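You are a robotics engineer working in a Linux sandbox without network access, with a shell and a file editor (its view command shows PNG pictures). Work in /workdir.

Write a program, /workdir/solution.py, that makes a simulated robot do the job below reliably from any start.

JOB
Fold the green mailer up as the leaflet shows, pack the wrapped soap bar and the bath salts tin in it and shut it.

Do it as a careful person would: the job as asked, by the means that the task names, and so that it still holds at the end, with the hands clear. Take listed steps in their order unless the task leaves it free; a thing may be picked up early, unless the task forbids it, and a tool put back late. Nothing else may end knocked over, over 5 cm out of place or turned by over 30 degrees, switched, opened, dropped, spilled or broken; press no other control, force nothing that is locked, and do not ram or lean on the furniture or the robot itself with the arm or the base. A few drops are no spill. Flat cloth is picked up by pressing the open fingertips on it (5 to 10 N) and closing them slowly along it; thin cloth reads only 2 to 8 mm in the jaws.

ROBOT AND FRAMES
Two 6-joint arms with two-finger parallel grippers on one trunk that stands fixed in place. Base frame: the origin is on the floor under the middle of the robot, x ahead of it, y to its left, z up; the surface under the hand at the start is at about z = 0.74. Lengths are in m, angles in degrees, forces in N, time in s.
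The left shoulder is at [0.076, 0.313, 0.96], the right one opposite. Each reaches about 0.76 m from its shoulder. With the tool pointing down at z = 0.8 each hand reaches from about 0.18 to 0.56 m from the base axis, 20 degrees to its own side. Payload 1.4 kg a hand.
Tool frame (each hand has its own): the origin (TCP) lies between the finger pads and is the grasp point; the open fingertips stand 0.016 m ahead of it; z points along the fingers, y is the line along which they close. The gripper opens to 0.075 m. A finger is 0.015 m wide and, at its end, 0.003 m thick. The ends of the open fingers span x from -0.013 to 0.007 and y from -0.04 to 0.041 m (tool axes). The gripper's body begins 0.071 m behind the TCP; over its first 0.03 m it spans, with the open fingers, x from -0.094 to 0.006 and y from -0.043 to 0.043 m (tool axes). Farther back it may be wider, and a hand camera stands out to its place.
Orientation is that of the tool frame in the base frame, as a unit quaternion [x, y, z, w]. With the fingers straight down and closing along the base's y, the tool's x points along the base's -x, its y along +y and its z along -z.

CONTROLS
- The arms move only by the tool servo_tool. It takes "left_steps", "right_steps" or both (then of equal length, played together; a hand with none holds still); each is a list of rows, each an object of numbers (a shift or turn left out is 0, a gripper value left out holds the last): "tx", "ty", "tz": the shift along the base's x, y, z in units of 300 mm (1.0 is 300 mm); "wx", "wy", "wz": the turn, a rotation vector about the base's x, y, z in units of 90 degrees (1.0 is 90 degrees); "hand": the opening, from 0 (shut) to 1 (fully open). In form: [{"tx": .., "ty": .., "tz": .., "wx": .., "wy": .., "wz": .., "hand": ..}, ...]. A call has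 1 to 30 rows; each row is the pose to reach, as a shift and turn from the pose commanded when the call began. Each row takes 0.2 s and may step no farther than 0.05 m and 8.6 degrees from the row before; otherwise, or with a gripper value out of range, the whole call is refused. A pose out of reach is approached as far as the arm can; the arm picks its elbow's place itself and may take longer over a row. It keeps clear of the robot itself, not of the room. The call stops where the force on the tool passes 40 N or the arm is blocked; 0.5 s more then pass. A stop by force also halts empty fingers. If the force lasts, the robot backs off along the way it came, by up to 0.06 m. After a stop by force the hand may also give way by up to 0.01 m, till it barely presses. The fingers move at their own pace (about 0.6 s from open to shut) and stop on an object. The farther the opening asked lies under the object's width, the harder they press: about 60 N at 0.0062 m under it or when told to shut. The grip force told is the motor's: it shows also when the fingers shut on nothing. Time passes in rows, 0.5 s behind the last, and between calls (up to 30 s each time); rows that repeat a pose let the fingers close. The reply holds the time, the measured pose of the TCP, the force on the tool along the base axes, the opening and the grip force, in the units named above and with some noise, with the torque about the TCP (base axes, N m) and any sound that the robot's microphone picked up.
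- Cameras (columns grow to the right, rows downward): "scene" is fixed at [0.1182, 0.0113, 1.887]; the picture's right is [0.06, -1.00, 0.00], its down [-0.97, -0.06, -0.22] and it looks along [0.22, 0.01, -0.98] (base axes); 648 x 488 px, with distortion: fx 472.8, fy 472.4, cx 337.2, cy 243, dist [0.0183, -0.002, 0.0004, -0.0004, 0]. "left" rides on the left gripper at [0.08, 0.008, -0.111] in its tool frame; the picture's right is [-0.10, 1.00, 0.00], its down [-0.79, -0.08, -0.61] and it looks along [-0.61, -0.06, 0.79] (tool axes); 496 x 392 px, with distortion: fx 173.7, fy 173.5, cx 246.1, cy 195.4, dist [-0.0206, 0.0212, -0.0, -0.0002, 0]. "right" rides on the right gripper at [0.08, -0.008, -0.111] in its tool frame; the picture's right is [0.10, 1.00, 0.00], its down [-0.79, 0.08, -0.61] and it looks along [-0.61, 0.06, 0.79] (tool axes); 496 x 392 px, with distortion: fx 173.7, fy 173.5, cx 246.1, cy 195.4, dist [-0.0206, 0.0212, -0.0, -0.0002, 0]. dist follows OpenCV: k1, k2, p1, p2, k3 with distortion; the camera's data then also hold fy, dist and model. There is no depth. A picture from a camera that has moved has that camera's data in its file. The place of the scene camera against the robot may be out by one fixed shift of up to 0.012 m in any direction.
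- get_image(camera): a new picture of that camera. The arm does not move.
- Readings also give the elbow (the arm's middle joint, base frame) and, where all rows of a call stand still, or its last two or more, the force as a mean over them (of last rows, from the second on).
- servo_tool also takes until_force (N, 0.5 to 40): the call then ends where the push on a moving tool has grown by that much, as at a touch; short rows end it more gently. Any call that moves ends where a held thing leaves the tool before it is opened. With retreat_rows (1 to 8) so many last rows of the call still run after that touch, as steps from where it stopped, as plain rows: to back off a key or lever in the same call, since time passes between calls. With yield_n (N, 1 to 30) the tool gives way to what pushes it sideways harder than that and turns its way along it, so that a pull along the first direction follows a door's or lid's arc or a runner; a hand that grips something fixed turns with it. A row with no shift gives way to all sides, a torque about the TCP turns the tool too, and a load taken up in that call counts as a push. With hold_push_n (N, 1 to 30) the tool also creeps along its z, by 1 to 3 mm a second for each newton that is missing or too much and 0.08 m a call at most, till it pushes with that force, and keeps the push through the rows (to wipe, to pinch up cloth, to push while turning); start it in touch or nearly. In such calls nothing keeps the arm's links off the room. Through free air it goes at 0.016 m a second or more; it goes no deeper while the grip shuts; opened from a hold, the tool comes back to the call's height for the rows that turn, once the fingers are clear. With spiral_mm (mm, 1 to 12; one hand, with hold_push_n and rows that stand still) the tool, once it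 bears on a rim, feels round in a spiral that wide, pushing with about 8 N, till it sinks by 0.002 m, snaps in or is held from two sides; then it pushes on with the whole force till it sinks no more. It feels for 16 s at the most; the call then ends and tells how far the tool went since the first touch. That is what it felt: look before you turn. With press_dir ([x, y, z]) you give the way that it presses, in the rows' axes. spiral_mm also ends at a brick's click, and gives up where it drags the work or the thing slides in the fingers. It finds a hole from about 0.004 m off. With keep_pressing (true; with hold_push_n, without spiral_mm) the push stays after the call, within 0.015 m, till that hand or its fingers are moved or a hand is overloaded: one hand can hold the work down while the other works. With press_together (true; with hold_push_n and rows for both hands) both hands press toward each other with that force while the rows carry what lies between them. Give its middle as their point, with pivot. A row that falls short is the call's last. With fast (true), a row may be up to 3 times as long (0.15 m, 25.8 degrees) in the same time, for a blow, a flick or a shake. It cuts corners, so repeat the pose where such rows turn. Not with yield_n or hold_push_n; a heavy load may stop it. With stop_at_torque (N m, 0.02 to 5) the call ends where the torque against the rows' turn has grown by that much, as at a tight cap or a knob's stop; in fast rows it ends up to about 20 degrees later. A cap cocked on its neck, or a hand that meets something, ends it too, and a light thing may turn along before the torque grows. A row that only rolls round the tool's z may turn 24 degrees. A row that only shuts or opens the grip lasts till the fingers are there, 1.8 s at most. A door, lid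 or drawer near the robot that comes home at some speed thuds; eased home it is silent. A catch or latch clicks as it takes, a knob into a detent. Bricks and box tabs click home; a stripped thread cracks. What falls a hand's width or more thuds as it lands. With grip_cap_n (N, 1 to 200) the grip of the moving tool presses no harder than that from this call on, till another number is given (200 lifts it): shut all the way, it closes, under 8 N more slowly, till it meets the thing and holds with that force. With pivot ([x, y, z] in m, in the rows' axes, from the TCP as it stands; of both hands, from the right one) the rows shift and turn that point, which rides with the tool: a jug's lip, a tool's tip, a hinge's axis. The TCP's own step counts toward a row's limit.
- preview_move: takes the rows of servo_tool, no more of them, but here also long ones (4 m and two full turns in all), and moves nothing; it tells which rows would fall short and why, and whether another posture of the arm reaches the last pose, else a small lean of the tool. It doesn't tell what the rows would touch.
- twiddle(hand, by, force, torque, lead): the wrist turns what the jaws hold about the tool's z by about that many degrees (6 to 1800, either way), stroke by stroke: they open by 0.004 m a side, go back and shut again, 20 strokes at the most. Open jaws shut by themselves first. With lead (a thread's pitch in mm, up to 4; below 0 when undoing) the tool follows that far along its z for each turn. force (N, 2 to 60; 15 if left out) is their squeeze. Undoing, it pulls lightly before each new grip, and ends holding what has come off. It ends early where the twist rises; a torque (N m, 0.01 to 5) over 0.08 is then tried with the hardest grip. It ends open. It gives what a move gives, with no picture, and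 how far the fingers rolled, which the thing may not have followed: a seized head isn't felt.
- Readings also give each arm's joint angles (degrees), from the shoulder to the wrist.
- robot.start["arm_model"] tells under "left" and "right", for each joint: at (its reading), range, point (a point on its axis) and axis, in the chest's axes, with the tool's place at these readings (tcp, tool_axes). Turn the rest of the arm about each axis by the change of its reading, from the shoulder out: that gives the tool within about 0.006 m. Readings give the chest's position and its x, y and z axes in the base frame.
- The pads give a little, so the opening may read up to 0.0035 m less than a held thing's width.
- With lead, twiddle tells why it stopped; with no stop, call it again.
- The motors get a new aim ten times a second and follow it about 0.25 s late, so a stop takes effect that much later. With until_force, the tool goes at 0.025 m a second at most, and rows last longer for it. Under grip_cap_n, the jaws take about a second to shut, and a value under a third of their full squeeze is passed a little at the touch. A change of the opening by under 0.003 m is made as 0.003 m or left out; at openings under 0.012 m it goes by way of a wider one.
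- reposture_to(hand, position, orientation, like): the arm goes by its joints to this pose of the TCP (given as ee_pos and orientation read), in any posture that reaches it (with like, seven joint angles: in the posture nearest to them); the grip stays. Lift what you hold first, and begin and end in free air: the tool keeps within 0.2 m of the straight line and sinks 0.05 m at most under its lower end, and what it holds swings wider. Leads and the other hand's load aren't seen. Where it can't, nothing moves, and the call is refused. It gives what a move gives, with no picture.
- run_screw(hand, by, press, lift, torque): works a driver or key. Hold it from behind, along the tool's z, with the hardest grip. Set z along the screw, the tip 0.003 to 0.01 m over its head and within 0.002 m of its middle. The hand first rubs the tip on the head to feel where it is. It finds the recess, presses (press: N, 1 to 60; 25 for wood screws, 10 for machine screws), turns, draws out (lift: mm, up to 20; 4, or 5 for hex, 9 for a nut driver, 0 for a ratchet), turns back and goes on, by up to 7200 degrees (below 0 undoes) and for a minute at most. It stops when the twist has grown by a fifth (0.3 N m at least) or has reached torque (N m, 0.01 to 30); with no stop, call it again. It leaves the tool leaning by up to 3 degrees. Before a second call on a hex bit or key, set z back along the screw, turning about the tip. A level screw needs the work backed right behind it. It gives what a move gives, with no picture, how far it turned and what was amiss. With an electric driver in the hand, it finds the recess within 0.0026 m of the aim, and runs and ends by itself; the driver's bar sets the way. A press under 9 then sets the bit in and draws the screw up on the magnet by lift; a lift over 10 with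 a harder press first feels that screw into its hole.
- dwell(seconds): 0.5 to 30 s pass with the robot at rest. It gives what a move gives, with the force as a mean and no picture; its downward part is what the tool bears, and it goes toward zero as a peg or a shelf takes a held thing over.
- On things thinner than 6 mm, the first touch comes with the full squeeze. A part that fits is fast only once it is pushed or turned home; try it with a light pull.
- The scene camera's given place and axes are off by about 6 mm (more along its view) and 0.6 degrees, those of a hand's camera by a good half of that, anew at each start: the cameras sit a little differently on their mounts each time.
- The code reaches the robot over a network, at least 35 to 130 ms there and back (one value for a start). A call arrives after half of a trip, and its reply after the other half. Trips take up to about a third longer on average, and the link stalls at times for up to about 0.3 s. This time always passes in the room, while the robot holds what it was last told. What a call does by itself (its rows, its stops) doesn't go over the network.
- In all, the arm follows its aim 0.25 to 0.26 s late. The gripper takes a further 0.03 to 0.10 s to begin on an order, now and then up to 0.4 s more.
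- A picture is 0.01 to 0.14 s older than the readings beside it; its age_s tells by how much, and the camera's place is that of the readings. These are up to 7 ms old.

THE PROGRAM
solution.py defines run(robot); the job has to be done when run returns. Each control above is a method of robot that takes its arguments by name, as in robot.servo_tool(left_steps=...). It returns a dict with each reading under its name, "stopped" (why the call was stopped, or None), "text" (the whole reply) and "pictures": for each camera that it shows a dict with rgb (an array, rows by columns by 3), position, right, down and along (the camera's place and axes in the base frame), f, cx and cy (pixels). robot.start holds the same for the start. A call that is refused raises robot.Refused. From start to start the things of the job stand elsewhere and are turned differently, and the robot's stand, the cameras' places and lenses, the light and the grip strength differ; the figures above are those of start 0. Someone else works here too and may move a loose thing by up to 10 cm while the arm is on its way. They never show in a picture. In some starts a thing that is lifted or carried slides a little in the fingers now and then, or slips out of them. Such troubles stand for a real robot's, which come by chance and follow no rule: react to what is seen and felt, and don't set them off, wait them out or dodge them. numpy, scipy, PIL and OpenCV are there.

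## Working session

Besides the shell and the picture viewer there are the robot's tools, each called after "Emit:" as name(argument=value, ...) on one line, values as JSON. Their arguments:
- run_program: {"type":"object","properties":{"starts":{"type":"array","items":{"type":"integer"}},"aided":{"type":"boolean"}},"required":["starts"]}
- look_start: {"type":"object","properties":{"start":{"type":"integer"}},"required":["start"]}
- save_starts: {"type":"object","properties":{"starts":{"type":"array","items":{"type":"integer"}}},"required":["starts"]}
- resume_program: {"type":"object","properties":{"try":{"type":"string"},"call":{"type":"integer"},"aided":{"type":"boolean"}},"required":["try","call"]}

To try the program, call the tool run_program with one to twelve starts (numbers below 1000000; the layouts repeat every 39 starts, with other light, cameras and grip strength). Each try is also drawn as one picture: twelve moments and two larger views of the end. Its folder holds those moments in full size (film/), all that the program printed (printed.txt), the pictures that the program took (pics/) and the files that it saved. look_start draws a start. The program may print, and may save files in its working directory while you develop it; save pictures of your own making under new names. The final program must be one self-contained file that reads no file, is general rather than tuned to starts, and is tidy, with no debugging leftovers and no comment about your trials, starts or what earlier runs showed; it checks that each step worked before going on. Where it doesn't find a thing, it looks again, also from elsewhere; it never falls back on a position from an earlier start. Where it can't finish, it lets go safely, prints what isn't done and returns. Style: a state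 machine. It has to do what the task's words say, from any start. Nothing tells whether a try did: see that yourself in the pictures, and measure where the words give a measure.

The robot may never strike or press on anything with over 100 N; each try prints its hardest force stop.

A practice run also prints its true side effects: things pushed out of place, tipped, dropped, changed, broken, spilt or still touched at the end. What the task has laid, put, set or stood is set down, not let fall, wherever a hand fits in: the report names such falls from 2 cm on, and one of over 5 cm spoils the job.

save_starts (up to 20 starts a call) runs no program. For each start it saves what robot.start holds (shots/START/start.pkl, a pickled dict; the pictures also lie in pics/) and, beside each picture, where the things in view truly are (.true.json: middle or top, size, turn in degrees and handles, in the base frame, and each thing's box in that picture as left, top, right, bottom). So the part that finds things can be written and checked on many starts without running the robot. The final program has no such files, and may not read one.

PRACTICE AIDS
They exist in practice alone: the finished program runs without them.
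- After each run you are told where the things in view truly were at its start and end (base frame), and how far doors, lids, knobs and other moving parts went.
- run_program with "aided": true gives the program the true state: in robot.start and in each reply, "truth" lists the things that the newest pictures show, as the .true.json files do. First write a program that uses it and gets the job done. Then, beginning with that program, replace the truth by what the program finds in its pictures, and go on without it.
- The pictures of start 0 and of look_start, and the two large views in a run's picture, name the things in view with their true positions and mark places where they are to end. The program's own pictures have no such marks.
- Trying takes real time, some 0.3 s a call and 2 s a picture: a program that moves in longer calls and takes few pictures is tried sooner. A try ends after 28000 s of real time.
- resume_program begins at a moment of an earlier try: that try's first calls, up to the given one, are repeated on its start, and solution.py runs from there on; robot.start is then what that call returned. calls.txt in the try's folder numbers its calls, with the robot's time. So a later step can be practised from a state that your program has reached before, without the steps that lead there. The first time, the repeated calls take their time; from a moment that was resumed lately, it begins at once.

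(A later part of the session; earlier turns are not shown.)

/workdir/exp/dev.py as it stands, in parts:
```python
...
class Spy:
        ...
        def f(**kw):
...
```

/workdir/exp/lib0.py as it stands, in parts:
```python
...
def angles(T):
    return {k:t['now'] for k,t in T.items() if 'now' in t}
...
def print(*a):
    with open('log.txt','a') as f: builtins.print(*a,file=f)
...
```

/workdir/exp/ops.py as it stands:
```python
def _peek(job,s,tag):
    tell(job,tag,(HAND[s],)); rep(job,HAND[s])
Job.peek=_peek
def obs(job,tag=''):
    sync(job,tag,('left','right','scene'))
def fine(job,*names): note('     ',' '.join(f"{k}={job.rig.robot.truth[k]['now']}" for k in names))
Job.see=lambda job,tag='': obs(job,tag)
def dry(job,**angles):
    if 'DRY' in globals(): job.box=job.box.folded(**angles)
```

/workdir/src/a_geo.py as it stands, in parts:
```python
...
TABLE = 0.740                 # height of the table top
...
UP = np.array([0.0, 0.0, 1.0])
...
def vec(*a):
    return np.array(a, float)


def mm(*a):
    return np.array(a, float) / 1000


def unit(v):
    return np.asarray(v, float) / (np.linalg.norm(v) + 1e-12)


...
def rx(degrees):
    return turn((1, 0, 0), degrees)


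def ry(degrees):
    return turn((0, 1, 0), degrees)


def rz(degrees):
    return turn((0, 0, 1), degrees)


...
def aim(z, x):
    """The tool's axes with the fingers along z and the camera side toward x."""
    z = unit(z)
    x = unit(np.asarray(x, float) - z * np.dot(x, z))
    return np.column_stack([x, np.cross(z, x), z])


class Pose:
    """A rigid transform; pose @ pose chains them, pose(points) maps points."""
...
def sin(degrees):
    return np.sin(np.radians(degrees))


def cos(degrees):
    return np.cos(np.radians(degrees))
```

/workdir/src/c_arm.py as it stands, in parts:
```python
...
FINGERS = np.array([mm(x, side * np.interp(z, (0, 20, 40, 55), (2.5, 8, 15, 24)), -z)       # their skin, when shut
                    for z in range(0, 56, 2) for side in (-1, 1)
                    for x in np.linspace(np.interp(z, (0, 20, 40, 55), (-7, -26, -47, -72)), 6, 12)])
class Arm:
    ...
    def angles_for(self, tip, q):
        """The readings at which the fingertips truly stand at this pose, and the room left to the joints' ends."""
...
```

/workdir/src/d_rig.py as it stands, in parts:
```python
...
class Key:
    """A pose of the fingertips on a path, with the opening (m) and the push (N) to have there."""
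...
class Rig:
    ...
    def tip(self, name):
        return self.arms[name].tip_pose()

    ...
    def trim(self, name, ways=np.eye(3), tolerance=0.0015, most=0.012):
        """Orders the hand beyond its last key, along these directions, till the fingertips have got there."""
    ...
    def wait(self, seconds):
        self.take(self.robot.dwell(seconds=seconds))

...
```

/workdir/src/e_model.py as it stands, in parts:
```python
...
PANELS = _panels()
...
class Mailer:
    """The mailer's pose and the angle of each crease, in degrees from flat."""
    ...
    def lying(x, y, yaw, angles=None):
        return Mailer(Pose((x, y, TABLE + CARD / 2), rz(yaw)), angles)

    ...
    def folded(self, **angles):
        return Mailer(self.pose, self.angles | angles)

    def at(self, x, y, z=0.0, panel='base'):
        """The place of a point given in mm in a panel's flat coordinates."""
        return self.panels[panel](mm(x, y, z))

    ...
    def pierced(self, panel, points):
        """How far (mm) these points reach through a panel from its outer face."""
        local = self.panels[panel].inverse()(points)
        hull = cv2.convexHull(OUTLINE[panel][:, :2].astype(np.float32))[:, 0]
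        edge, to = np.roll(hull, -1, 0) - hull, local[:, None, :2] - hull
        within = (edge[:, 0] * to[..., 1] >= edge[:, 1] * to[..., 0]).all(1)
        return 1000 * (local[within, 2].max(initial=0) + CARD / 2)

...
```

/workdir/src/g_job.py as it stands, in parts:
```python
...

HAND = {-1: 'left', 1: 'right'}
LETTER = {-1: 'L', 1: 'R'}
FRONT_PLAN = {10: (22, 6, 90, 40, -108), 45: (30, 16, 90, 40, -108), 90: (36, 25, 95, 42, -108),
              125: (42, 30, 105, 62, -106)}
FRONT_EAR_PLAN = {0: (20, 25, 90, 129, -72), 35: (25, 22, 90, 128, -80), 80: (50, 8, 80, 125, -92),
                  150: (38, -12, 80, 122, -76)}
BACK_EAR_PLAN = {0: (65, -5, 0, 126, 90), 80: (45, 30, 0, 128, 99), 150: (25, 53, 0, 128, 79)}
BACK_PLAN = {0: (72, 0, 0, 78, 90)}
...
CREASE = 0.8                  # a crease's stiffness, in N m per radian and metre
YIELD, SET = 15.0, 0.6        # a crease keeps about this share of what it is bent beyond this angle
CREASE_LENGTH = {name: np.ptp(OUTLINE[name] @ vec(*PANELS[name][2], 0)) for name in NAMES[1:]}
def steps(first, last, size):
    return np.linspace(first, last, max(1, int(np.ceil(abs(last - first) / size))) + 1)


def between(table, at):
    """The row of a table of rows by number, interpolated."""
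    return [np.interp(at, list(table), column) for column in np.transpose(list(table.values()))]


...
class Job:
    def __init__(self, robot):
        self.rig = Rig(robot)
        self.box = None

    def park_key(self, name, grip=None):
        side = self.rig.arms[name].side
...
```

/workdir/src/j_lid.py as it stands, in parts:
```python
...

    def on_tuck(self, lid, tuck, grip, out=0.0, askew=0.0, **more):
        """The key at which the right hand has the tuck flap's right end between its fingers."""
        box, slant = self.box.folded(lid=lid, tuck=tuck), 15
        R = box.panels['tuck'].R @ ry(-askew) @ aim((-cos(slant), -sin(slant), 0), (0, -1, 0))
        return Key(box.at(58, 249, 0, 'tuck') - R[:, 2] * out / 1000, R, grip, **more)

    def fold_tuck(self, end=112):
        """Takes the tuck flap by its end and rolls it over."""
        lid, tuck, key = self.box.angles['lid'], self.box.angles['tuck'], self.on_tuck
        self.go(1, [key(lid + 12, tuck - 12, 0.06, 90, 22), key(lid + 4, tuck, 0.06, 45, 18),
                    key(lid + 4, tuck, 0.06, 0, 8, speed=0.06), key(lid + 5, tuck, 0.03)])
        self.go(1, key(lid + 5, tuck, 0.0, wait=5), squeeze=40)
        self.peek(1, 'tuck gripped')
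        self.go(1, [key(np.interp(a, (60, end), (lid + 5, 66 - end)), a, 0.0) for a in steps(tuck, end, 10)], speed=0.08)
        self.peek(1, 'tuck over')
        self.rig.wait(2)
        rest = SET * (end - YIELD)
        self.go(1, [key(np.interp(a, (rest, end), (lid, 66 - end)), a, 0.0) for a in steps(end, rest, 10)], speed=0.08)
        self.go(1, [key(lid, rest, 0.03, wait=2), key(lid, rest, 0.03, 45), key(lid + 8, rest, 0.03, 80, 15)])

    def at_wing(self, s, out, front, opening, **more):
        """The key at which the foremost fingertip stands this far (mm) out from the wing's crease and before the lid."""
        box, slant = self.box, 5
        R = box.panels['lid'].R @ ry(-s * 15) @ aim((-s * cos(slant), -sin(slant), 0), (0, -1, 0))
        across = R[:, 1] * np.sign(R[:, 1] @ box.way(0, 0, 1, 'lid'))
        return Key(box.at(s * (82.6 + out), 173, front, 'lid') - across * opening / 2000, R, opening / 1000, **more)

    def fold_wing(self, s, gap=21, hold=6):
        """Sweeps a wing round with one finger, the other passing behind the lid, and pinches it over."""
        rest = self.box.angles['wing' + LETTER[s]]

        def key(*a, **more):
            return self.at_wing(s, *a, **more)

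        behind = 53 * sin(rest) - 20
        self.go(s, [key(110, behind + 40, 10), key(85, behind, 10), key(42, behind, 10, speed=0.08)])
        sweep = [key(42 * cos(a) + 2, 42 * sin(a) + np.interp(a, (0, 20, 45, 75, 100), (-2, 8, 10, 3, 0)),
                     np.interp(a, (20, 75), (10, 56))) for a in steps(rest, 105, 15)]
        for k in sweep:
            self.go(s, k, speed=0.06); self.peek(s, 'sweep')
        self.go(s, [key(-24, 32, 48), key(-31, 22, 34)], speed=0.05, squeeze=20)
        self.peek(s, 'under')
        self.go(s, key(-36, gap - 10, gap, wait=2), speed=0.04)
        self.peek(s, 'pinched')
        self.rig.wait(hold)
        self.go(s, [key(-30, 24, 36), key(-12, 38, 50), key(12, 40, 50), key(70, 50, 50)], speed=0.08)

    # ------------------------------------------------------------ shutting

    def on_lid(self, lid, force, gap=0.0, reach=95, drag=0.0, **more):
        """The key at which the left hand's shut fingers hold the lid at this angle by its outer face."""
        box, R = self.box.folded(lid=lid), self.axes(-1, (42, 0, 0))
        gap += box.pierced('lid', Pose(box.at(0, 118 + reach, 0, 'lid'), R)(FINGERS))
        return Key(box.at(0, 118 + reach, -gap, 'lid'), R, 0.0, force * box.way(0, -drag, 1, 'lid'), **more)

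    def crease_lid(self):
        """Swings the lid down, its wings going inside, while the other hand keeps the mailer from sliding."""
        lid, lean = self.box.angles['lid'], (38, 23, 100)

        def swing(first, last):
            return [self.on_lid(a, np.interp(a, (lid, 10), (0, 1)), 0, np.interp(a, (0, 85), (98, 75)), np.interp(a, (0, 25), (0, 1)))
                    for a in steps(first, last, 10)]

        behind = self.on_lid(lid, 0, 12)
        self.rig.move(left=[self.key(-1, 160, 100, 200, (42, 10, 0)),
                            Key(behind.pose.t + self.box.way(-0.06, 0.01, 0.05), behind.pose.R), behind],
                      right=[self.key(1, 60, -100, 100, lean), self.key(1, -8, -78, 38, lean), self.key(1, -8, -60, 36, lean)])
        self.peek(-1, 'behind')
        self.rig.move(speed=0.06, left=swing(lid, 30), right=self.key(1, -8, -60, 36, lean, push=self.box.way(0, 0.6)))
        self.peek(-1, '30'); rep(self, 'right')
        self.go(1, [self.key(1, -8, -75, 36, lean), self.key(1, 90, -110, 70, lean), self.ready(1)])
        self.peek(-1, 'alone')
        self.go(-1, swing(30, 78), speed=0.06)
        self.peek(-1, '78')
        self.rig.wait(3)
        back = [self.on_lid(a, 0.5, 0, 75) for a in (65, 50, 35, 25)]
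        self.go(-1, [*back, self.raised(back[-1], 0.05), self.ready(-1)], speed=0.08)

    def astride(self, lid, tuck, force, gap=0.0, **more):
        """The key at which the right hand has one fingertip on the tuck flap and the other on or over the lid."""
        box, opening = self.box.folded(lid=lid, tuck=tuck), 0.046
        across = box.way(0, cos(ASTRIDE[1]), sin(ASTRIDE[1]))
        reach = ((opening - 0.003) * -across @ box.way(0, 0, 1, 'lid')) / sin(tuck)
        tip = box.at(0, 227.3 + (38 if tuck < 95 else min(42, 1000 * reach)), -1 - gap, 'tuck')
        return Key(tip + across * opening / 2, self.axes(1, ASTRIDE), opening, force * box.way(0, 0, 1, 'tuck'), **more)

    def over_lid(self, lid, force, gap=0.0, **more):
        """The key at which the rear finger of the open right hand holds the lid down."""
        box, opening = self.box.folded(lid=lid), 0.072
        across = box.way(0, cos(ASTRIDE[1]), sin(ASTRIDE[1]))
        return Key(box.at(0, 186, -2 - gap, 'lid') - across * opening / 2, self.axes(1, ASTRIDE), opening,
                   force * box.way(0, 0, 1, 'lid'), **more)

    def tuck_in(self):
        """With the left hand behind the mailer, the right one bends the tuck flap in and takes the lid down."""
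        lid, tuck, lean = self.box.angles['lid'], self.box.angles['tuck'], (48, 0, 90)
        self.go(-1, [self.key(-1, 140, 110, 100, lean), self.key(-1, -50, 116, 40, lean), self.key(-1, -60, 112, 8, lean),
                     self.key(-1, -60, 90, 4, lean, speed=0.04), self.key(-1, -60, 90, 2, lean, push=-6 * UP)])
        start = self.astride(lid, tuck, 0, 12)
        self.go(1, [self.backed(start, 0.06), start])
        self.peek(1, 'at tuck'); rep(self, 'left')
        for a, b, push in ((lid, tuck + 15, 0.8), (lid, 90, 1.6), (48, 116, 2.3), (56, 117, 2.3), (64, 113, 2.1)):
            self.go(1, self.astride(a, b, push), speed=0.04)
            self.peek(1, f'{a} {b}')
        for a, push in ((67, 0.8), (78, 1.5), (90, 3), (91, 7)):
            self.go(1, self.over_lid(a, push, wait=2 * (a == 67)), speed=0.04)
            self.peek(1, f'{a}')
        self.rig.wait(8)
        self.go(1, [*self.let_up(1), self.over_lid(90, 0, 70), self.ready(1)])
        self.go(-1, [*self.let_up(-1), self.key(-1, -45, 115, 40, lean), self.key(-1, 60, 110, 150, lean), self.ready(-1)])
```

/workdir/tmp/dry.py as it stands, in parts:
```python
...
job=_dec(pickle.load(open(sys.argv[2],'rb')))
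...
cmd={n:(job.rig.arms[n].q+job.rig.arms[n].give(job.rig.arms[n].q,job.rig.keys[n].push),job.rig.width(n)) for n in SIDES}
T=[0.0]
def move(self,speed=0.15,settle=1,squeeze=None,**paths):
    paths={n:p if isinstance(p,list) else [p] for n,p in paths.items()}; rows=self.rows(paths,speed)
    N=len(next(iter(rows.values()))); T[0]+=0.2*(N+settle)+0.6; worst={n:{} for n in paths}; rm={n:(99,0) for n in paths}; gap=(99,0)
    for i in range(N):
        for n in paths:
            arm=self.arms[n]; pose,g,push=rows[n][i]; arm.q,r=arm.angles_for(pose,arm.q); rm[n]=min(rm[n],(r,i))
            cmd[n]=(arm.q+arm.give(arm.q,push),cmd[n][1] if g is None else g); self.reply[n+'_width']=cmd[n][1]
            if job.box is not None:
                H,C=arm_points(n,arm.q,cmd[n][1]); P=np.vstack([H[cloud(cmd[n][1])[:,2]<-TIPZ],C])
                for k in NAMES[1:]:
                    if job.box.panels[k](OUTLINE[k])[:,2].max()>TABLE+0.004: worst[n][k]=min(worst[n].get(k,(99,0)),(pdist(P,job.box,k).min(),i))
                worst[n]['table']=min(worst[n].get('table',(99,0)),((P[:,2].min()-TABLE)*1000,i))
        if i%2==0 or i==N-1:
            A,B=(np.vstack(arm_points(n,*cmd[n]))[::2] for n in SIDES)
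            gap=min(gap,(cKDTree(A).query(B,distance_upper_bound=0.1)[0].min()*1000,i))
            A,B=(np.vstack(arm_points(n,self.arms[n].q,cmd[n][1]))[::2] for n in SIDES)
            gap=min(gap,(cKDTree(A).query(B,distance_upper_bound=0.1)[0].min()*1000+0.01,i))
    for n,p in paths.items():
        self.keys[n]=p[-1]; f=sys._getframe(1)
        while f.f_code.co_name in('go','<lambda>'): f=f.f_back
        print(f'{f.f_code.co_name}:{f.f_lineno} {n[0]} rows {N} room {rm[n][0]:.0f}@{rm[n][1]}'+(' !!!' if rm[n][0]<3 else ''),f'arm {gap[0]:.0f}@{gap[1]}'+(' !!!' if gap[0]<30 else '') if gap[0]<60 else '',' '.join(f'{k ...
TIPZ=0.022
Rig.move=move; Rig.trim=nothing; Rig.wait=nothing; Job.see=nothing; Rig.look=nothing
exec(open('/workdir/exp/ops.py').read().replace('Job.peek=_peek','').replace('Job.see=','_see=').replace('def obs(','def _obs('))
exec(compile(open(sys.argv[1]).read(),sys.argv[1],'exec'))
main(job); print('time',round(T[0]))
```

View /workdir/tmp/m.png

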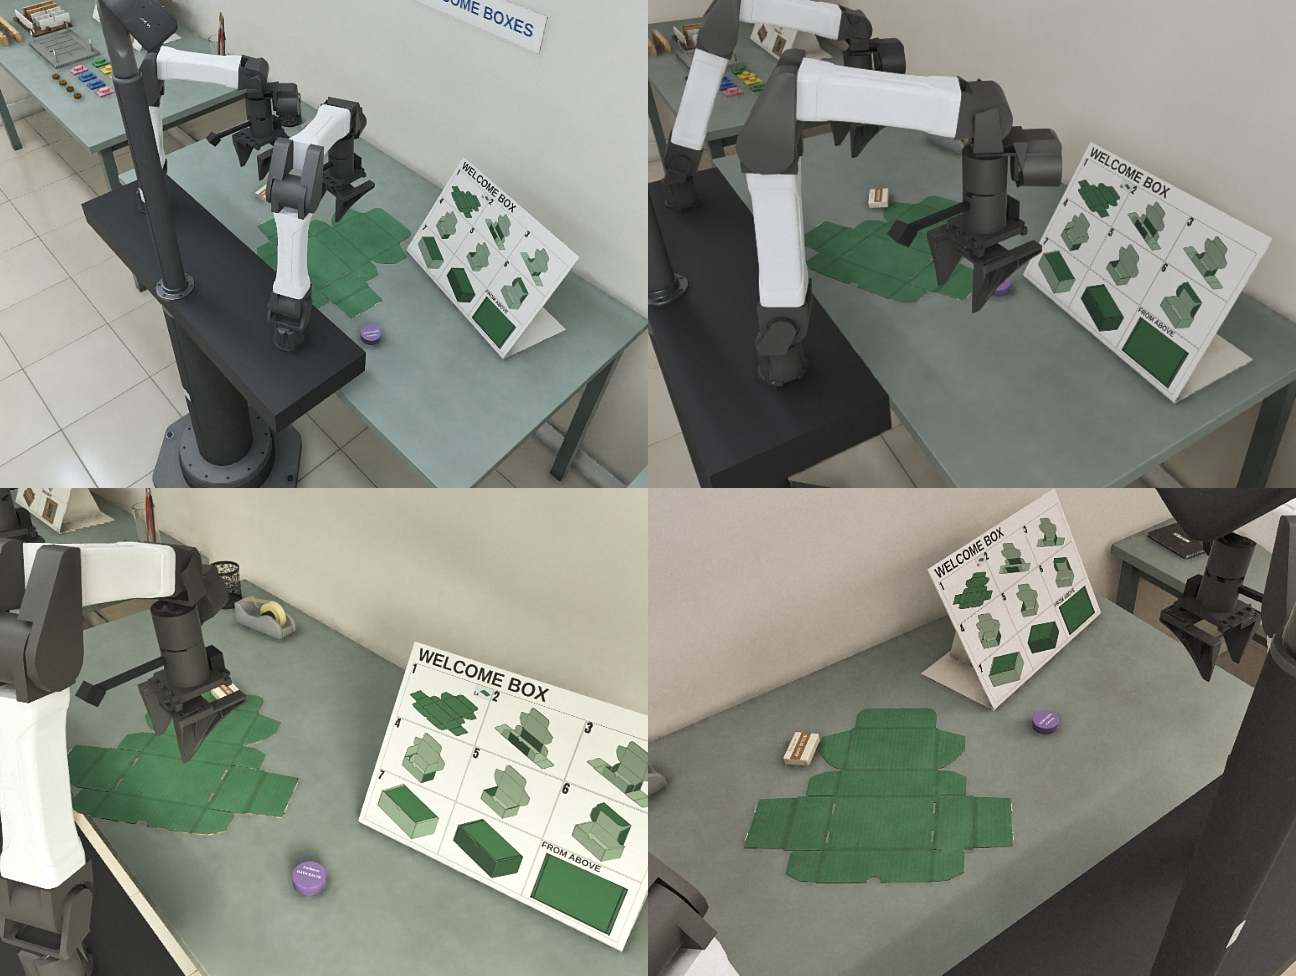

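```bash
cd /workdir && mkdir -p old && cp -r src old/src_085 && cat > src/h_fold.py <<'E'
    # ------------------------------------------------------------ hand poses about the mailer

    def axes(self, s, lean):
        """The axes of the hand on side s, for lean = (outward, toward the robot, twist).

        Upright and untwisted, the fingers close across the mailer's width and the camera is toward the robot;
        twisted by 90 degrees, the camera is on the hand's own side.
        """
        return self.box.pose.R @ rx(lean[1]) @ ry(s * lean[0]) @ rz(s * lean[2]) @ aim(-UP, (0, -1, 0))

    def key(self, s, x, y, z, lean, grip=0.0, **more):
        """A key at a place given in mm in the mailer's axes, with x counted toward the hand's own side."""
        return Key(self.box.at(s * x, y, z), self.axes(s, lean), grip, **more)

    def go(self, s, keys, **more):
        self.rig.move(**{HAND[s]: keys}, **more)

    def ready(self, s, grip=0.0):
        """Beside the mailer, with a good view of it."""
        return self.key(s, 190, -30, 110, (18, 5, 10), grip)

    @staticmethod
    def backed(key, by):
        """The key drawn back along the fingers."""
        return Key(key.pose(vec(0, 0, -by)), key.pose.R, key.grip)

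    @staticmethod
    def raised(key, by):
        return Key(key.pose.t + by * UP, key.pose.R, key.grip)

    def let_up(self, s):
        """The keys that take the pressing fingers off without dragging what they press on."""
        pose = self.rig.tip(HAND[s])
        return [Key(pose.t, pose.R, push=self.rig.keys[HAND[s]].push / 3), Key(pose.t + 0.015 * UP, pose.R)]

    def over_pin(self, s, purpose):
        x, y, lean, _ = PINS[purpose]
        return self.key(s, max(x, 10) + 5, min(y, 0) - 12, 100, lean)

    def unpin(self, then=None):
        """Takes the hand that holds the mailer down away."""
        if self.pinned:
            (s, purpose), self.pinned = self.pinned, None
            self.go(s, [*self.let_up(s), self.over_pin(s, purpose), then or self.ready(s)], settle=0 if then else 1)

    def pin(self, s, purpose):
        """Holds the base down with the shut fingers of this hand, out of the way of the other one's work."""
        if self.pinned == (s, purpose):
            return
        x, y, lean, force = PINS[purpose]
        over = self.over_pin(s, purpose)
        self.unpin(over if self.pinned and self.pinned[0] == s else None)
        self.pinned = (s, purpose)
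        self.go(s, [over, self.key(s, x, y, 40, lean), self.key(s, x, y, 12, lean),
                    self.key(s, x, y, 3, lean, speed=0.04), self.key(s, x, y, 1, lean, push=-force * UP, wait=1)],
                squeeze=40)
        self.see()

    # ------------------------------------------------------------ folding

    def tip_up(self, s, panel, edge, normal, lean, stages, force):
        """Bends an edge up off the table by friction: the overhanging fingers push against it and rise quickly.

        stages are the creases' angles on the way.
        """
        box, R = self.box, self.axes(s, lean)
        out = box.way(*unit((s * normal[0], normal[1], 0)))

        def key(point, gap, push=0.0, down=0.0, speed=0.03, wait=0):
            return Key(point + out * gap / 1000, R, 0.0, -push * out - down * UP, wait, speed)

        now = box.at(s * edge[0], edge[1], 0, panel)
        below = (now[2] - TABLE - 0.002) * UP
        foot, path = now - below, [box.folded(**stage).at(s * edge[0], edge[1], 0, panel) - below for stage in stages]
        gap = 2 + 1000 * below[2] * 0.3
        self.go(s, [key(foot + 0.07 * UP, gap + 9, speed=None), key(foot + 0.012 * UP, gap + 9, speed=0.1),
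                    key(foot, gap + 8), key(foot, gap + 8, 0, 3)])
        self.go(s, [key(foot, 2, force, 3), key(foot, 2, force, 0.5, wait=1)])
        self.go(s, [*[key(point, 2, force, speed=0.07) for point in path], key(path[-1], 2, force, wait=1),
                    key(path[-1], 6, speed=0.1), key(path[-1], 30, speed=0.1),
                    key(path[-1] + 0.04 * UP, 45, speed=None), self.ready(s)])

    def on_face(self, s, panel, plan, angle, rest, gap=0.0, speed=0.06):
        """The key at which the shut fingers hold a panel at this angle by its outer face.

        plan gives, for some angles, the hand's lean and the point of the panel that the fingertips bear on.
        """
        bent = self.box.folded(**{panel: angle})
        *lean, x, y = between(plan, angle)
        _, crease, axis, outline = PANELS[panel]
        lever = abs(np.cross((*axis, 0), mm(s * x, y, 0) - mm(*crease, 0))[2])
        sprung = np.clip(angle - rest, 0, YIELD + (1 - SET) * (angle - YIELD)) if angle > 0 else 0
        force = CREASE * CREASE_LENGTH[panel] * np.radians(sprung) / lever
        R = self.axes(s, lean)
        gap += bent.pierced(panel, Pose(bent.at(s * x, y, 0, panel), R)(FINGERS))
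        return Key(bent.at(s * x, y, -gap, panel), R, 0.0, force * bent.way(0, 0, 1, panel), speed=speed)

    def press_over(self, s, panel, plan, start, end, hold):
        """With the fingers behind a panel: folds it from start to end, holds it, and lets it spring back gently."""
        rest, sprung_to = self.box.angles[panel], SET * (end - YIELD) - 10
        self.go(s, [self.on_face(s, panel, plan, a, rest) for a in steps(start, end, 8)])
        self.rig.trim(HAND[s], self.box.folded(**{panel: end}).way(0, 0, 1, panel)[None])
        self.peek(s, f'pressed {panel} {end}')
        self.rig.wait(hold)
        back = [self.on_face(s, panel, plan, a, sprung_to + 22, speed=0.09) for a in steps(end, sprung_to, 10)]
        self.go(s, [*back, self.backed(back[-1], 0.07), self.ready(s)])
        self.see(**{panel: (88, 30)})

    def fold(self, s, panel, plan, end, hold):
        """Reaches behind a panel that stands off the table and folds it to this angle."""
        rest = self.box.angles[panel]
        behind = self.on_face(s, panel, plan, rest - 6, rest, gap=8)
        start = self.raised(behind, 0.07) if behind.pose.R[2, 2] < -0.7 else self.backed(behind, 0.07)
        self.go(s, [start, behind], settle=0)
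        self.press_over(s, panel, plan, rest - 6, end, hold)

E
cat > src/i_walls.py <<'E'

    # ------------------------------------------------------------ the front and back walls

    def lift_front(self):
        self.pin(RIGHT, 'front')
        self.tip_up(LEFT, 'front', (45, -117.6), (0, -1), (20, -18, 90), [dict(front=a) for a in (20, 32, 44)], 5.5)
        self.see(front=(16, 18))

    def lift_lid(self):
        self.pin(RIGHT, 'lid')
        self.tip_up(LEFT, 'wingL', (104, 215.6), (0.345, 0.938), (8, 25, 70),
                    [dict(back=a / 4, lid=a) for a in (20, 35, 50)], 5)
        self.see(lid=(18, 20), back=(2, 8), wingL=(0, 12))

    def on_wing(self, back, lid, wing, grip, force=0.0, low=0.0, out=0.0, **more):
        """The key at which the left hand has the lid's left wing between its fingers."""
        box, slant = self.box.folded(back=back, lid=lid, wingL=wing), -18
        R = aim(box.way(cos(slant), sin(slant), 0, 'wingL'), box.way(0, -1, 0, 'wingL'))
        return Key(box.at(-94 - out * cos(slant), 178 - out * sin(slant), -low, 'wingL'), R, grip,
                   force * box.way(0, 0, 1, 'back'), **more)

    def fold_back_wall(self):
        """Takes the raised lid by its wing and folds the back wall over with it, the lid staying upright."""
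        self.pin(RIGHT, 'lid')
        lid, key = self.box.angles['lid'], self.on_wing
        self.go(LEFT, [key(0, lid, 42, 0.046, low=16, out=out, speed=speed)
                       for out, speed in ((90, None), (45, 0.08), (3, 0.05))])
        self.go(LEFT, [key(3, lid + 5, 37, 0.02, low=5, speed=0.04), key(5, lid + 10, 30, 0.006, speed=0.04)])
        self.go(LEFT, key(5, lid + 10, 30, 0.0, wait=5), squeeze=40)
        self.peek(LEFT, 'gripped')
        self.go(LEFT, [key(a, lid + 12, 26, 0.0, 0.8) for a in steps(10, 55, 10)] +
                [key(a, np.interp(a, (55, 160), (lid + 12, -68)), 22, 0.0, np.interp(a, (140, 160), (2, 3.5)))
                 for a in steps(63, 160, 10)], speed=0.08)
        self.rig.trim('left', self.box.folded(back=160).way(0, 0, 1, 'back')[None])
        self.peek(LEFT, 'back over')
        self.rig.wait(12)
        self.go(LEFT, [key(a, np.interp(a, (88, 160), (-24, -68)), np.interp(a, (88, 160), (0, 22)), 0.0,
                           np.interp(a, (88, 160), (0, 2))) for a in steps(150, 88, 10)], speed=0.08)
        self.go(LEFT, [key(88, -24, 0, 0.04, wait=3), key(88, -24, 5, 0.04, out=70),
                       self.key(LEFT, 220, 60, 150, (50, 0, 20)), self.ready(LEFT)])
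        self.see(back=(86, 25), lid=(-30, 25), wingL=(8, 20))

    def fold_front_wall(self):
        """Pushes the raised front wall up by its edge, then over by its face."""
        self.pin(RIGHT, 'wall')
        box, rest = self.box, self.box.angles['front']

        def key(angle, gap, push=0.0, down=0.0, lift=0.0, speed=0.04):
            edge = box.folded(front=angle).at(-40, -117.6, 0, 'front')
            return Key(edge + box.way(0, -gap / 1000) + (lift - 0.008) * UP,
                       self.axes(LEFT, between(FRONT_PLAN, angle)[:3]), 0.0,
                       push * box.way(0, 1, 0.5 * (angle > rest)) - down * UP, speed=speed)

        self.go(LEFT, [key(rest, 10, lift=0.07, speed=None), key(rest, 10, lift=0.02, speed=0.08), key(rest, 10),
                       key(rest, 10, 0, 1), key(rest, 2, 3, 1), key(rest, 2, 3)])
        self.go(LEFT, [key(a, 2, np.interp(a, (40, 60), (3, 2.5))) for a in steps(rest, 60, 5)])
        self.peek(LEFT, '60')
        self.press_over(LEFT, 'front', FRONT_PLAN, 70, 150, 10)

    def touch_up(self, s, panel):
        """Pushes a wall that leans outward upright."""
        self.pin(-s, 'side')
        rest, plan = self.box.angles[panel], FRONT_PLAN if panel == 'front' else BACK_PLAN
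        behind = self.on_face(s, panel, plan, rest - 4, rest, gap=7)
        start = self.backed(behind, 0.07)
        self.go(s, [start, behind, *[self.on_face(s, panel, plan, a, rest - 12) for a in (rest, 97)]])
        self.rig.trim(HAND[s], self.box.way(0, 1)[None], most=0.006)
        self.peek(s, 'touch up')
        self.go(s, [behind, start, self.ready(s)])
        self.see(**{panel: (88, 12)})

    # ------------------------------------------------------------ the side walls

    def fold_ear(self, s, wall):
        self.pin(-s, 'side')
        self.fold(s, f'ear{wall}{LETTER[s]}', FRONT_EAR_PLAN if wall == 'F' else BACK_EAR_PLAN, 156, 5)

    def lift_flap(self, s):
        self.pin(-s, 'side')
        top, inner = 'top' + LETTER[s], 'inner' + LETTER[s]
        self.tip_up(s, inner, (217, -30), (1, 0), (-20, 10, 0), [{top: a / 2, inner: a / 2} for a in (20, 35, 50)], 5)
        self.see(**{top: (8, 10), inner: (8, 16)})

    def on_flap(self, s, outer, top, inner, reach, side, force, opening=0.0, off=3.5, **more):
        """The key at which one finger bears on the inner wall, reach mm from its crease, with these creases' angles."""
        letter = LETTER[s]
        box = self.box.folded(**{'outer' + letter: outer, 'top' + letter: top, 'inner' + letter: inner})
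        R = self.axes(s, (side, 12, 0))
        out = R[:, 1] * np.sign(R[:, 1] @ box.way(s, 0))
        way = unit(box.way(0, 0, 1, 'top' + letter) + box.way(0, 0, 1, 'inner' + letter))
        return Key(box.at(s * (157.6 + reach), -8, -off, 'inner' + letter) + out * opening / 2000, R, opening / 1000,
                   force * way, **more)

    def roll_side(self, s):
        """Slides under the raised flap, stands the outer wall up and rolls the inner wall in over the ears."""
        def flap(*a, **more):
            return self.on_flap(s, *a, **more)

        self.pin(-s, 'side')
        self.go(s, [self.key(s, 245, -20, 60, (30, 10, 0)), self.key(s, 236, -8, 14, (54, 10, 0)),
                    *[self.key(s, x, -8, z, (54, 10, 0), speed=0.05) for x, z in ((230, 4), (200, 3), (170, 4))]])
        self.go(s, [flap(15, 10, 42, 11, 52, 1.5), flap(35, 10, 40, 11, 45, 1.5), flap(55, 10, 35, 11, 38, 1.5),
                    flap(75, 10, 32, 10, 32, 1.5), flap(91, 12, 28, 10, 28, 1.5)], speed=0.06)
        self.peek(s, 'outer up')
        self.go(s, [flap(91, 35, 28, 10, 24, 3.5, 38, wait=2), flap(91, 65, 28, 10, 18, 4, 38, off=2.5),
                    flap(91, 92, 28, 10, 10, 4, 38, off=1.5), flap(90, 90, 45, 22, 5, 3, 38, off=1)], speed=0.04)
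        self.peek(s, '135')
        self.go(s, [flap(90, 90, 60, 32, 2, 2.5, 30, off=1), flap(90, 90, 75, 40, 0, 2, 22, off=1)], speed=0.04)
        self.peek(s, 'rolled')
        self.go(s, [self.key(s, 88.4, y, z, (0, front, 0), 0.018)
                    for y, z, front in ((-8, 22, 15), (10, 30, 35), (30, 30, 52))], speed=0.06)
        self.peek(s, 'leaned')
        lean, clicks = (0, 52, 0), self.rig.clicks
        for force in (12, 16):
            self.go(s, self.key(s, 88.4, 30, 28, lean, wait=7), squeeze=3)
            self.peek(s, 'pinched')
            self.go(s, self.key(s, 88.4, 30, 21, lean, push=-force * UP, wait=3), speed=0.02)
            self.peek(s, 'pressed')
            self.go(s, self.key(s, 88.4, 30, 28, lean, 0.016, wait=2), speed=0.04)
            if self.rig.clicks > clicks:
                break
        self.go(s, [self.key(s, 88.4, 30, 30, lean, 0.03, wait=1), self.key(s, 88.4, 0, 90, (0, 40, 0), 0.03),
                    self.ready(s)], squeeze=40)
        self.see(**{name + LETTER[s]: (90, 10) for name in ('outer', 'top', 'inner')})

E
python3 - <<'E'
p='/workdir/src/j_lid.py'; s=open(p).read()
a=s.index("    def on_tuck"); b=s.index("    def at_wing")
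s=s[:a]+'''    def on_tuck(self, lid, tuck, grip, out=0.0, askew=0.0, **more):
        """The key at which the left hand has the tuck flap's left end between its fingers."""
        box, slant = self.box.folded(lid=lid, tuck=tuck), 15
        R = box.panels['tuck'].R @ ry(askew) @ aim((cos(slant), -sin(slant), 0), (0, -1, 0))
        return Key(box.at(-58, 249, 0, 'tuck') - R[:, 2] * out / 1000, R, grip, **more)

    def fold_tuck(self, end=112):
        """Takes the tuck flap by its end and rolls it over."""
        self.pin(RIGHT, 'side')
        lid, tuck, key = self.box.angles['lid'], self.box.angles['tuck'], self.on_tuck
        self.go(LEFT, [key(lid + 12, tuck - 12, 0.06, 90, 22), key(lid + 4, tuck, 0.06, 45, 18),
                       key(lid + 4, tuck, 0.06, 0, 8, speed=0.06), key(lid + 5, tuck, 0.03)])
        self.go(LEFT, key(lid + 5, tuck, 0.0, wait=5), squeeze=40)
        self.peek(LEFT, 'tuck gripped')
        self.go(LEFT, [key(np.interp(a, (60, end), (lid + 5, 66 - end)), a, 0.0) for a in steps(tuck, end, 10)],
                speed=0.08)
        self.peek(LEFT, 'tuck over')
        self.rig.wait(2)
        rest = SET * (end - YIELD)
        self.go(LEFT, [key(np.interp(a, (rest, end), (lid, 66 - end)), a, 0.0) for a in steps(end, rest, 10)], speed=0.08)
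        self.go(LEFT, [key(lid, rest, 0.03, wait=2, speed=0.08), key(lid, rest, 0.03, 45, speed=0.08),
                       key(lid + 8, rest, 0.03, 80, 15), self.ready(LEFT)])
        self.see(tuck=(58, 30), lid=(lid, 15))

'''+s[b:]
s=s.replace('''        rest = self.box.angles['wing' + LETTER[s]]

        def key''','''        self.pin(-s, 'side' if s == LEFT else 'wing')
        rest, lid = self.box.angles['wing' + LETTER[s]], self.box.angles['lid']

        def key''')
s=s.replace('''        for k in sweep:
            self.go(s, k, speed=0.06); self.peek(s, 'sweep')
''','''        self.go(s, sweep, speed=0.06)
        self.peek(s, 'swept')
''')
s=s.replace('''key(70, 50, 50)], speed=0.08)
''','''key(70, 50, 50)], speed=0.08)
        self.go(s, self.ready(s))
        self.see(lid=(lid - 3, 15), **{'wing' + LETTER[s]: (92, 30)})
''')
s=s.replace('''        lid, lean = self.box.angles['lid'], (38, 23, 100)
''','''        self.unpin()
        lid, lean = self.box.angles['lid'], (38, 23, 100)
''')
s=s.replace("swing(30, 78)","swing(30, 74)").replace("'78'","'74'").replace("(65, 50, 35, 25)","(60, 45, 30, 22)")
s=s.replace('''self.raised(back[-1], 0.05), self.ready(-1)], speed=0.08)
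''','''self.raised(back[-1], 0.05), self.ready(-1)], speed=0.08)
        self.see(lid=(42, 25))
''')
s=s.replace('''        for a, b, push in ((lid, tuck + 15, 0.8), (lid, 90, 1.6), (48, 116, 2.3), (56, 117, 2.3), (64, 113, 2.1)):
            self.go(1, self.astride(a, b, push), speed=0.04)
            self.peek(1, f'{a} {b}')
        for a, push in ((67, 0.8), (78, 1.5), (90, 3), (91, 7)):
            self.go(1, self.over_lid(a, push, wait=2 * (a == 67)), speed=0.04)
            self.peek(1, f'{a}')
        self.rig.wait(8)
''','''        self.go(1, [self.astride(lid, tuck + 15, 0.8), self.astride(min(lid, 44), 90, 1.6), self.astride(44, 114, 2.2)],
                speed=0.04)
        self.peek(1, 'bent')
        self.go(1, [self.astride(56, 115, 2.1), self.astride(65, 112, 1.8)], speed=0.04)
        self.peek(1, 'entered')
        self.go(1, [self.over_lid(68, 0.8, wait=2), self.over_lid(78, 1.5), self.over_lid(90, 3), self.over_lid(91, 6)],
                speed=0.04)
        self.peek(1, 'down')
        self.rig.wait(6)
''')
s=s.rstrip()+"\n        self.see(lid=(91, 45), tuck=(88, 35))\n"
s=s.replace("self.go(1,","self.go(RIGHT,").replace("self.go(-1,","self.go(LEFT,").replace("self.key(1,","self.key(RIGHT,").replace("self.key(-1,","self.key(LEFT,").replace("ready(1)","ready(RIGHT)").replace("ready(-1)","ready(LEFT)").replace("let_up(1)","let_up(RIGHT)").replace("let_up(-1)","let_up(LEFT)").replace("self.axes(1,","self.axes(RIGHT,").replace("self.axes(-1,","self.axes(LEFT,")
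open(p,'w').write(s)
p='/workdir/src/g_job.py'; s=open(p).read()
s=s.replace("""HAND = {-1: 'left', 1: 'right'}
LETTER = {-1: 'L', 1: 'R'}
""","""LEFT, RIGHT = -1, 1
HAND = {LEFT: 'left', RIGHT: 'right'}
LETTER = {LEFT: 'L', RIGHT: 'R'}
PINS = {'front': (-14, 44, (46, -22, 50), 19), 'lid': (-12, -34, (28, 28, 90), 17), 'wall': (25, 24, (26, 8, 90), 20),
        'side': (48, -18, (8, 12, 0), 16), 'wing': (40, -18, (15, 0, 90), 14)}
""").replace("        self.box = None\n","        self.box = None\n        self.pinned = None\n")
open(p,'w').write(s)
E
cat > exp/seq.py <<'E'
L,R_=LEFT,RIGHT
SEQ=[('lift_front',),('lift_lid',),('fold_back_wall',),('fold_front_wall',),('fold_ear',L,'B'),('fold_ear',L,'F'),('fold_ear',R_,'B'),('fold_ear',R_,'F'),
('touch_up',R_,'front'),('touch_up',R_,'back'),('lift_flap',R_),('roll_side',R_),('touch_up',L,'front'),('touch_up',L,'back'),('lift_flap',L),('roll_side',L),
('fold_tuck',),('fold_wing',L),('fold_wing',R_),('crease_lid',),('tuck_in',)]
def main(job):
    job.box=Mailer.lying(0.38,0,-90); job.pinned=None
    for n,s in (('left',L),('right',R_)): job.rig.keys[n]=job.ready(s); job.rig.arms[n].q=job.rig.arms[n].angles_for(job.ready(s).pose,job.rig.arms[n].q)[0]; cmd[n]=(job.rig.arms[n].q,0)
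    for st in SEQ:
        print('==',st); getattr(job,st[0])(*st[1:])
E
python3 - <<'E'
p='/workdir/tmp/dry.py'; s=open(p).read()
s=s.replace("Job.see=nothing;","")
s=s.replace("exec(compile(open(sys.argv[1])","def _dsee(self,**k): self.box=self.box.folded(**{n:v[0] for n,v in k.items()})\nJob.see=_dsee\nexec(compile(open(sys.argv[1])")
s=s.replace("""        print(f'{f.f_code.co_name}:{f.f_lineno} {n[0]}""","""        if rm[n][0]<8 or gap[0]<35 or min([v[0] for v in worst[n].values()]+[9])<8: print(f'{f.f_code.co_name}:{f.f_lineno} {n[0]}""")
open(p,'w').write(s)
E
python3 tmp/dry.py exp/seq.py runs/017_start8/state_49.pkl
```

```text
== ('lift_front',)
== ('lift_lid',)
== ('fold_back_wall',)
fold_back_wall:883 l rows 16 room -90@6 !!!  wingL0@15
fold_back_wall:885 l rows 6 room -90@0 !!!  table-74@5 wingL-1@0
fold_back_wall:886 l rows 6 room -90@0 !!!  table-74@0 wingL5@1
fold_back_wall:888 l rows 23 room -90@0 !!!  table-255@12
fold_back_wall:894 l rows 8 room -90@0 !!!  table-255@0
fold_back_wall:896 l rows 20 room -90@0 !!!  table-255@14
== ('fold_front_wall',)
pin:795 r rows 9 room 64@0  lid5@7 back7@8
fold_front_wall:911 l rows 23 room -90@0 !!!  table-260@22 earFL1@8
fold_front_wall:913 l rows 10 room -90@0 !!!  table-260@6
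press_over:842 l rows 11 room -90@0 !!!  table-259@0 earFL1@8
press_over:847 l rows 26 room -90@0 !!!  table-260@14 earFL1@14
== ('fold_ear', -1, 'B')
unpin:785 r rows 20 room 53@19  lid5@0 back7@0
fold:855 l rows 14 room -90@0 !!!  table-249@7
press_over:842 l rows 22 room -90@0 !!!  table-257@20
press_over:847 l rows 18 room -90@0 !!!  table-255@0
== ('fold_ear', -1, 'F')
fold:855 l rows 19 room -90@0 !!!  table-260@10
press_over:842 l rows 27 room -90@0 !!!  table-259@0
press_over:847 l rows 25 room -90@0 !!!  table-258@17
== ('fold_ear', 1, 'B')
pin:795 l rows 13 room -90@0 !!!  table-260@5
press_over:842 r rows 22 room 22@0  earBR6@1
== ('fold_ear', 1, 'F')
press_over:842 r rows 27 room 21@0  earFR-1@6 front4@26
press_over:847 r rows 25 room 37@10  earFR4@0 front4@0
== ('touch_up', 1, 'front')
touch_up:923 r rows 22 room 21@13  front5@21
== ('touch_up', 1, 'back')
touch_up:923 r rows 17 room 15@10  wingR0@15 earBR7@16 back7@15
touch_up:926 r rows 14 room 15@3  wingR-1@0 back7@0 earBR8@0
== ('lift_flap', 1)
== ('roll_side', 1)
roll_side:957 r rows 17 room 32@13  innerR-1@16
roll_side:959 r rows 14 room 33@0  innerR6@0
roll_side:965 r rows 4 room 61@1  earFR4@2 earBR5@3
roll_side:967 r rows 9 room 38@8  earBR5@8 earFR5@5
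roll_side:972 r rows 8 room 38@0  earBR2@0 earFR3@0
roll_side:974 r rows 5 room 38@1  earFR0@2 earBR2@1
roll_side:976 r rows 3 room 38@2  earBR4@0 earFR4@0
roll_side:972 r rows 8 room 38@2  earBR2@2 earFR3@2
roll_side:974 r rows 5 room 38@1  earFR0@2 earBR2@1
roll_side:976 r rows 3 room 38@1  earBR4@0 earFR4@0
== ('touch_up', -1, 'front')
unpin:785 l rows 36 room -90@0 !!!  table-260@14
pin:795 r rows 13 room 51@0  topR2@11 outerR2@11 innerR3@11 earFR4@12 lid6@11 wingR7@11
touch_up:923 l rows 22 room -90@0 !!!  table-260@11
touch_up:926 l rows 19 room -90@0 !!!  table-260@8
== ('touch_up', -1, 'back')
touch_up:923 l rows 17 room -90@0 !!!  table-248@3
touch_up:926 l rows 14 room -90@0 !!!  table-244@13
== ('lift_flap', -1)
tip_up:817 l rows 13 room -90@0 !!!  table-258@5
tip_up:819 l rows 4 room -90@0 !!!  table-258@2
tip_up:820 l rows 19 room -90@0 !!!  table-258@6
== ('roll_side', -1)
roll_side:957 l rows 17 room -90@0 !!!  table-254@6
roll_side:959 l rows 14 room -90@0 !!!  table-255@13 innerL4@11
roll_side:962 l rows 12 room -90@0 !!!  table-259@11 innerL5@4
roll_side:965 l rows 4 room -90@0 !!!  table-259@3
roll_side:967 l rows 9 room -90@0 !!!  table-259@1
roll_side:972 l rows 8 room -90@0 !!!  table-257@4
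roll_side:974 l rows 5 room -90@0 !!!  table-257@2
roll_side:976 l rows 3 room -90@0 !!!  table-257@2
roll_side:972 l rows 8 room -90@0 !!!  table-257@0
roll_side:974 l rows 5 room -90@0 !!!  table-257@4
roll_side:976 l rows 3 room -90@0 !!!  table-257@0
roll_side:979 l rows 11 room -90@0 !!!  table-258@4 innerL5@8
== ('fold_tuck',)
fold_tuck:997 l rows 17 room -90@0 !!!  table-261@7
fold_tuck:999 l rows 6 room -90@0 !!!  table-247@2
fold_tuck:1001 l rows 20 room -90@0 !!!  table-248@4
fold_tuck:1006 l rows 7 room -90@0 !!!  table-243@6
fold_tuck:1007 l rows 26 room -90@0 !!!  table-256@14
== ('fold_wing', -1)
fold_wing:1027 l rows 15 room -90@0 !!!  table-255@4
fold_wing:1030 l rows 10 room -90@0 !!!  table-248@1
fold_wing:1032 l rows 3 room -90@0 !!!  table-240@0
fold_wing:1034 l rows 4 room -90@0 !!!  table-240@0
fold_wing:1037 l rows 9 room -90@0 !!!  table-254@8
fold_wing:1038 l rows 10 room -90@0 !!!  table-251@3
== ('fold_wing', 1)
unpin:785 r rows 10 room 48@9  topR2@0 outerR2@0 innerR2@0 earFR4@0 lid8@0
pin:795 l rows 20 room -90@0 !!!  table-260@10
fold_wing:1027 r rows 15 room 10@9  wingR7@14
fold_wing:1030 r rows 10 room 13@1  wingR-1@8
fold_wing:1032 r rows 3 room 19@0  wingR-1@0 lid2@2
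fold_wing:1034 r rows 4 room 21@0  lid-1@2 wingR-1@3 tuck8@2
fold_wing:1037 r rows 9 room 11@8  wingR-1@4 lid3@0
== ('crease_lid',)
unpin:785 l rows 41 room -90@0 !!!  table-260@30
crease_lid:1059 l rows 22 room -90@0 !!!  table-253@21
crease_lid:1059 r rows 22 room 21@14  front-1@21
crease_lid:1063 l rows 16 room -90@0 !!!  table-255@15
crease_lid:1063 r rows 16 room 34@1  front-1@0
crease_lid:1067 l rows 11 room -90@0 !!!  table-256@10
crease_lid:1071 l rows 25 room -90@0 !!!  table-256@0
== ('tuck_in',)
tuck_in:1092 l rows 25 room -90@0 !!!  table-258@5
tuck_in:1097 r rows 8 room 47@7  tuck-1@5 lid5@7
tuck_in:1100 r rows 5 room 43@4  tuck-1@0 lid-1@4
tuck_in:1102 r rows 9 room 37@8  tuck-1@4 lid-1@0
tuck_in:1106 r rows 18 room 37@0  lid-1@2 tuck-1@2
tuck_in:1107 l rows 53 room -90@0 !!!  table-258@45
time 394
```

```bash
cd /workdir && python3 - <<'E'
p='/workdir/tmp/dry.py'; s=open(p).read()
s=s.replace("arm.q,r=arm.angles_for(pose,arm.q); rm[n]=min(rm[n],(r,i))","q_,r=arm.angles_for(pose,arm.q); rm[n]=min(rm[n],(r,i)); arm.q=q_ if r>-8 else arm.q\n            if 'VERB' in globals(): print(i,n[0],np.round(np.degrees(q_)),round(r))")
open(p,'w').write(s)
E
cat > exp/t1.py <<'E'
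def main(job):
    job.box=Mailer.lying(0.38,0,-90,dict(lid=18,front=16)); job.pinned=None
    for n,s in (('left',LEFT),('right',RIGHT)):
        a=job.rig.arms[n]; print(np.degrees(a.range).T.round(), np.degrees(a.errors[:6]).round(1))
        job.rig.keys[n]=job.ready(s); a.q=a.angles_for(job.ready(s).pose,a.q)[0]; cmd[n]=(a.q,0)
    globals()['VERB']=1
    job.go(LEFT,[job.on_wing(0,18,42,0.046,low=16,out=o) for o in (90,45,3)])
E
python3 tmp/dry.py exp/t1.py runs/017_start8/state_49.pkl
```

```text
[[-148.  -88.    2.  -88.    2. -118.]
 [ 173.  118.  175.   88.  178.  118.]] [ 1.4 -0.1 -1.1 -0.6  0.8  1. ]
[[-148.  -88.    2.  -88.    2. -118.]
 [ 173.  118.  175.   88.  178.  118.]] [-0.7 -0.1 -0.4  1.5  0.7 -1.8]
0 l [  7.  21. 108.  44.  68.  -2.] 44
1 l [  6.  28. 100.  46.  65.  -5.] 42
2 l [ 4. 35. 91. 50. 61. -7.] 38
3 l [ 3. 43. 80. 55. 57. -9.] 33
4 l [  2.  52.  66.  62.  54. -11.] 26
5 l [  1.  63.  48.  71.  50. -13.] 17
6 l [  1.  82.  13.  90.  47. -15.] -90
7 l [  0.  84.  13.  90.  44. -18.] -90
8 l [  2.  85.  13.  87.  44. -15.] -90
9 l [  3.  87.  13.  84.  44. -13.] -90
10 l [  5.  88.  13.  81.  43. -11.] -90
11 l [ 7. 90. 13. 78. 43. -9.] -90
main:7 l rows 12 room -90@6 !!!  
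time 3
```

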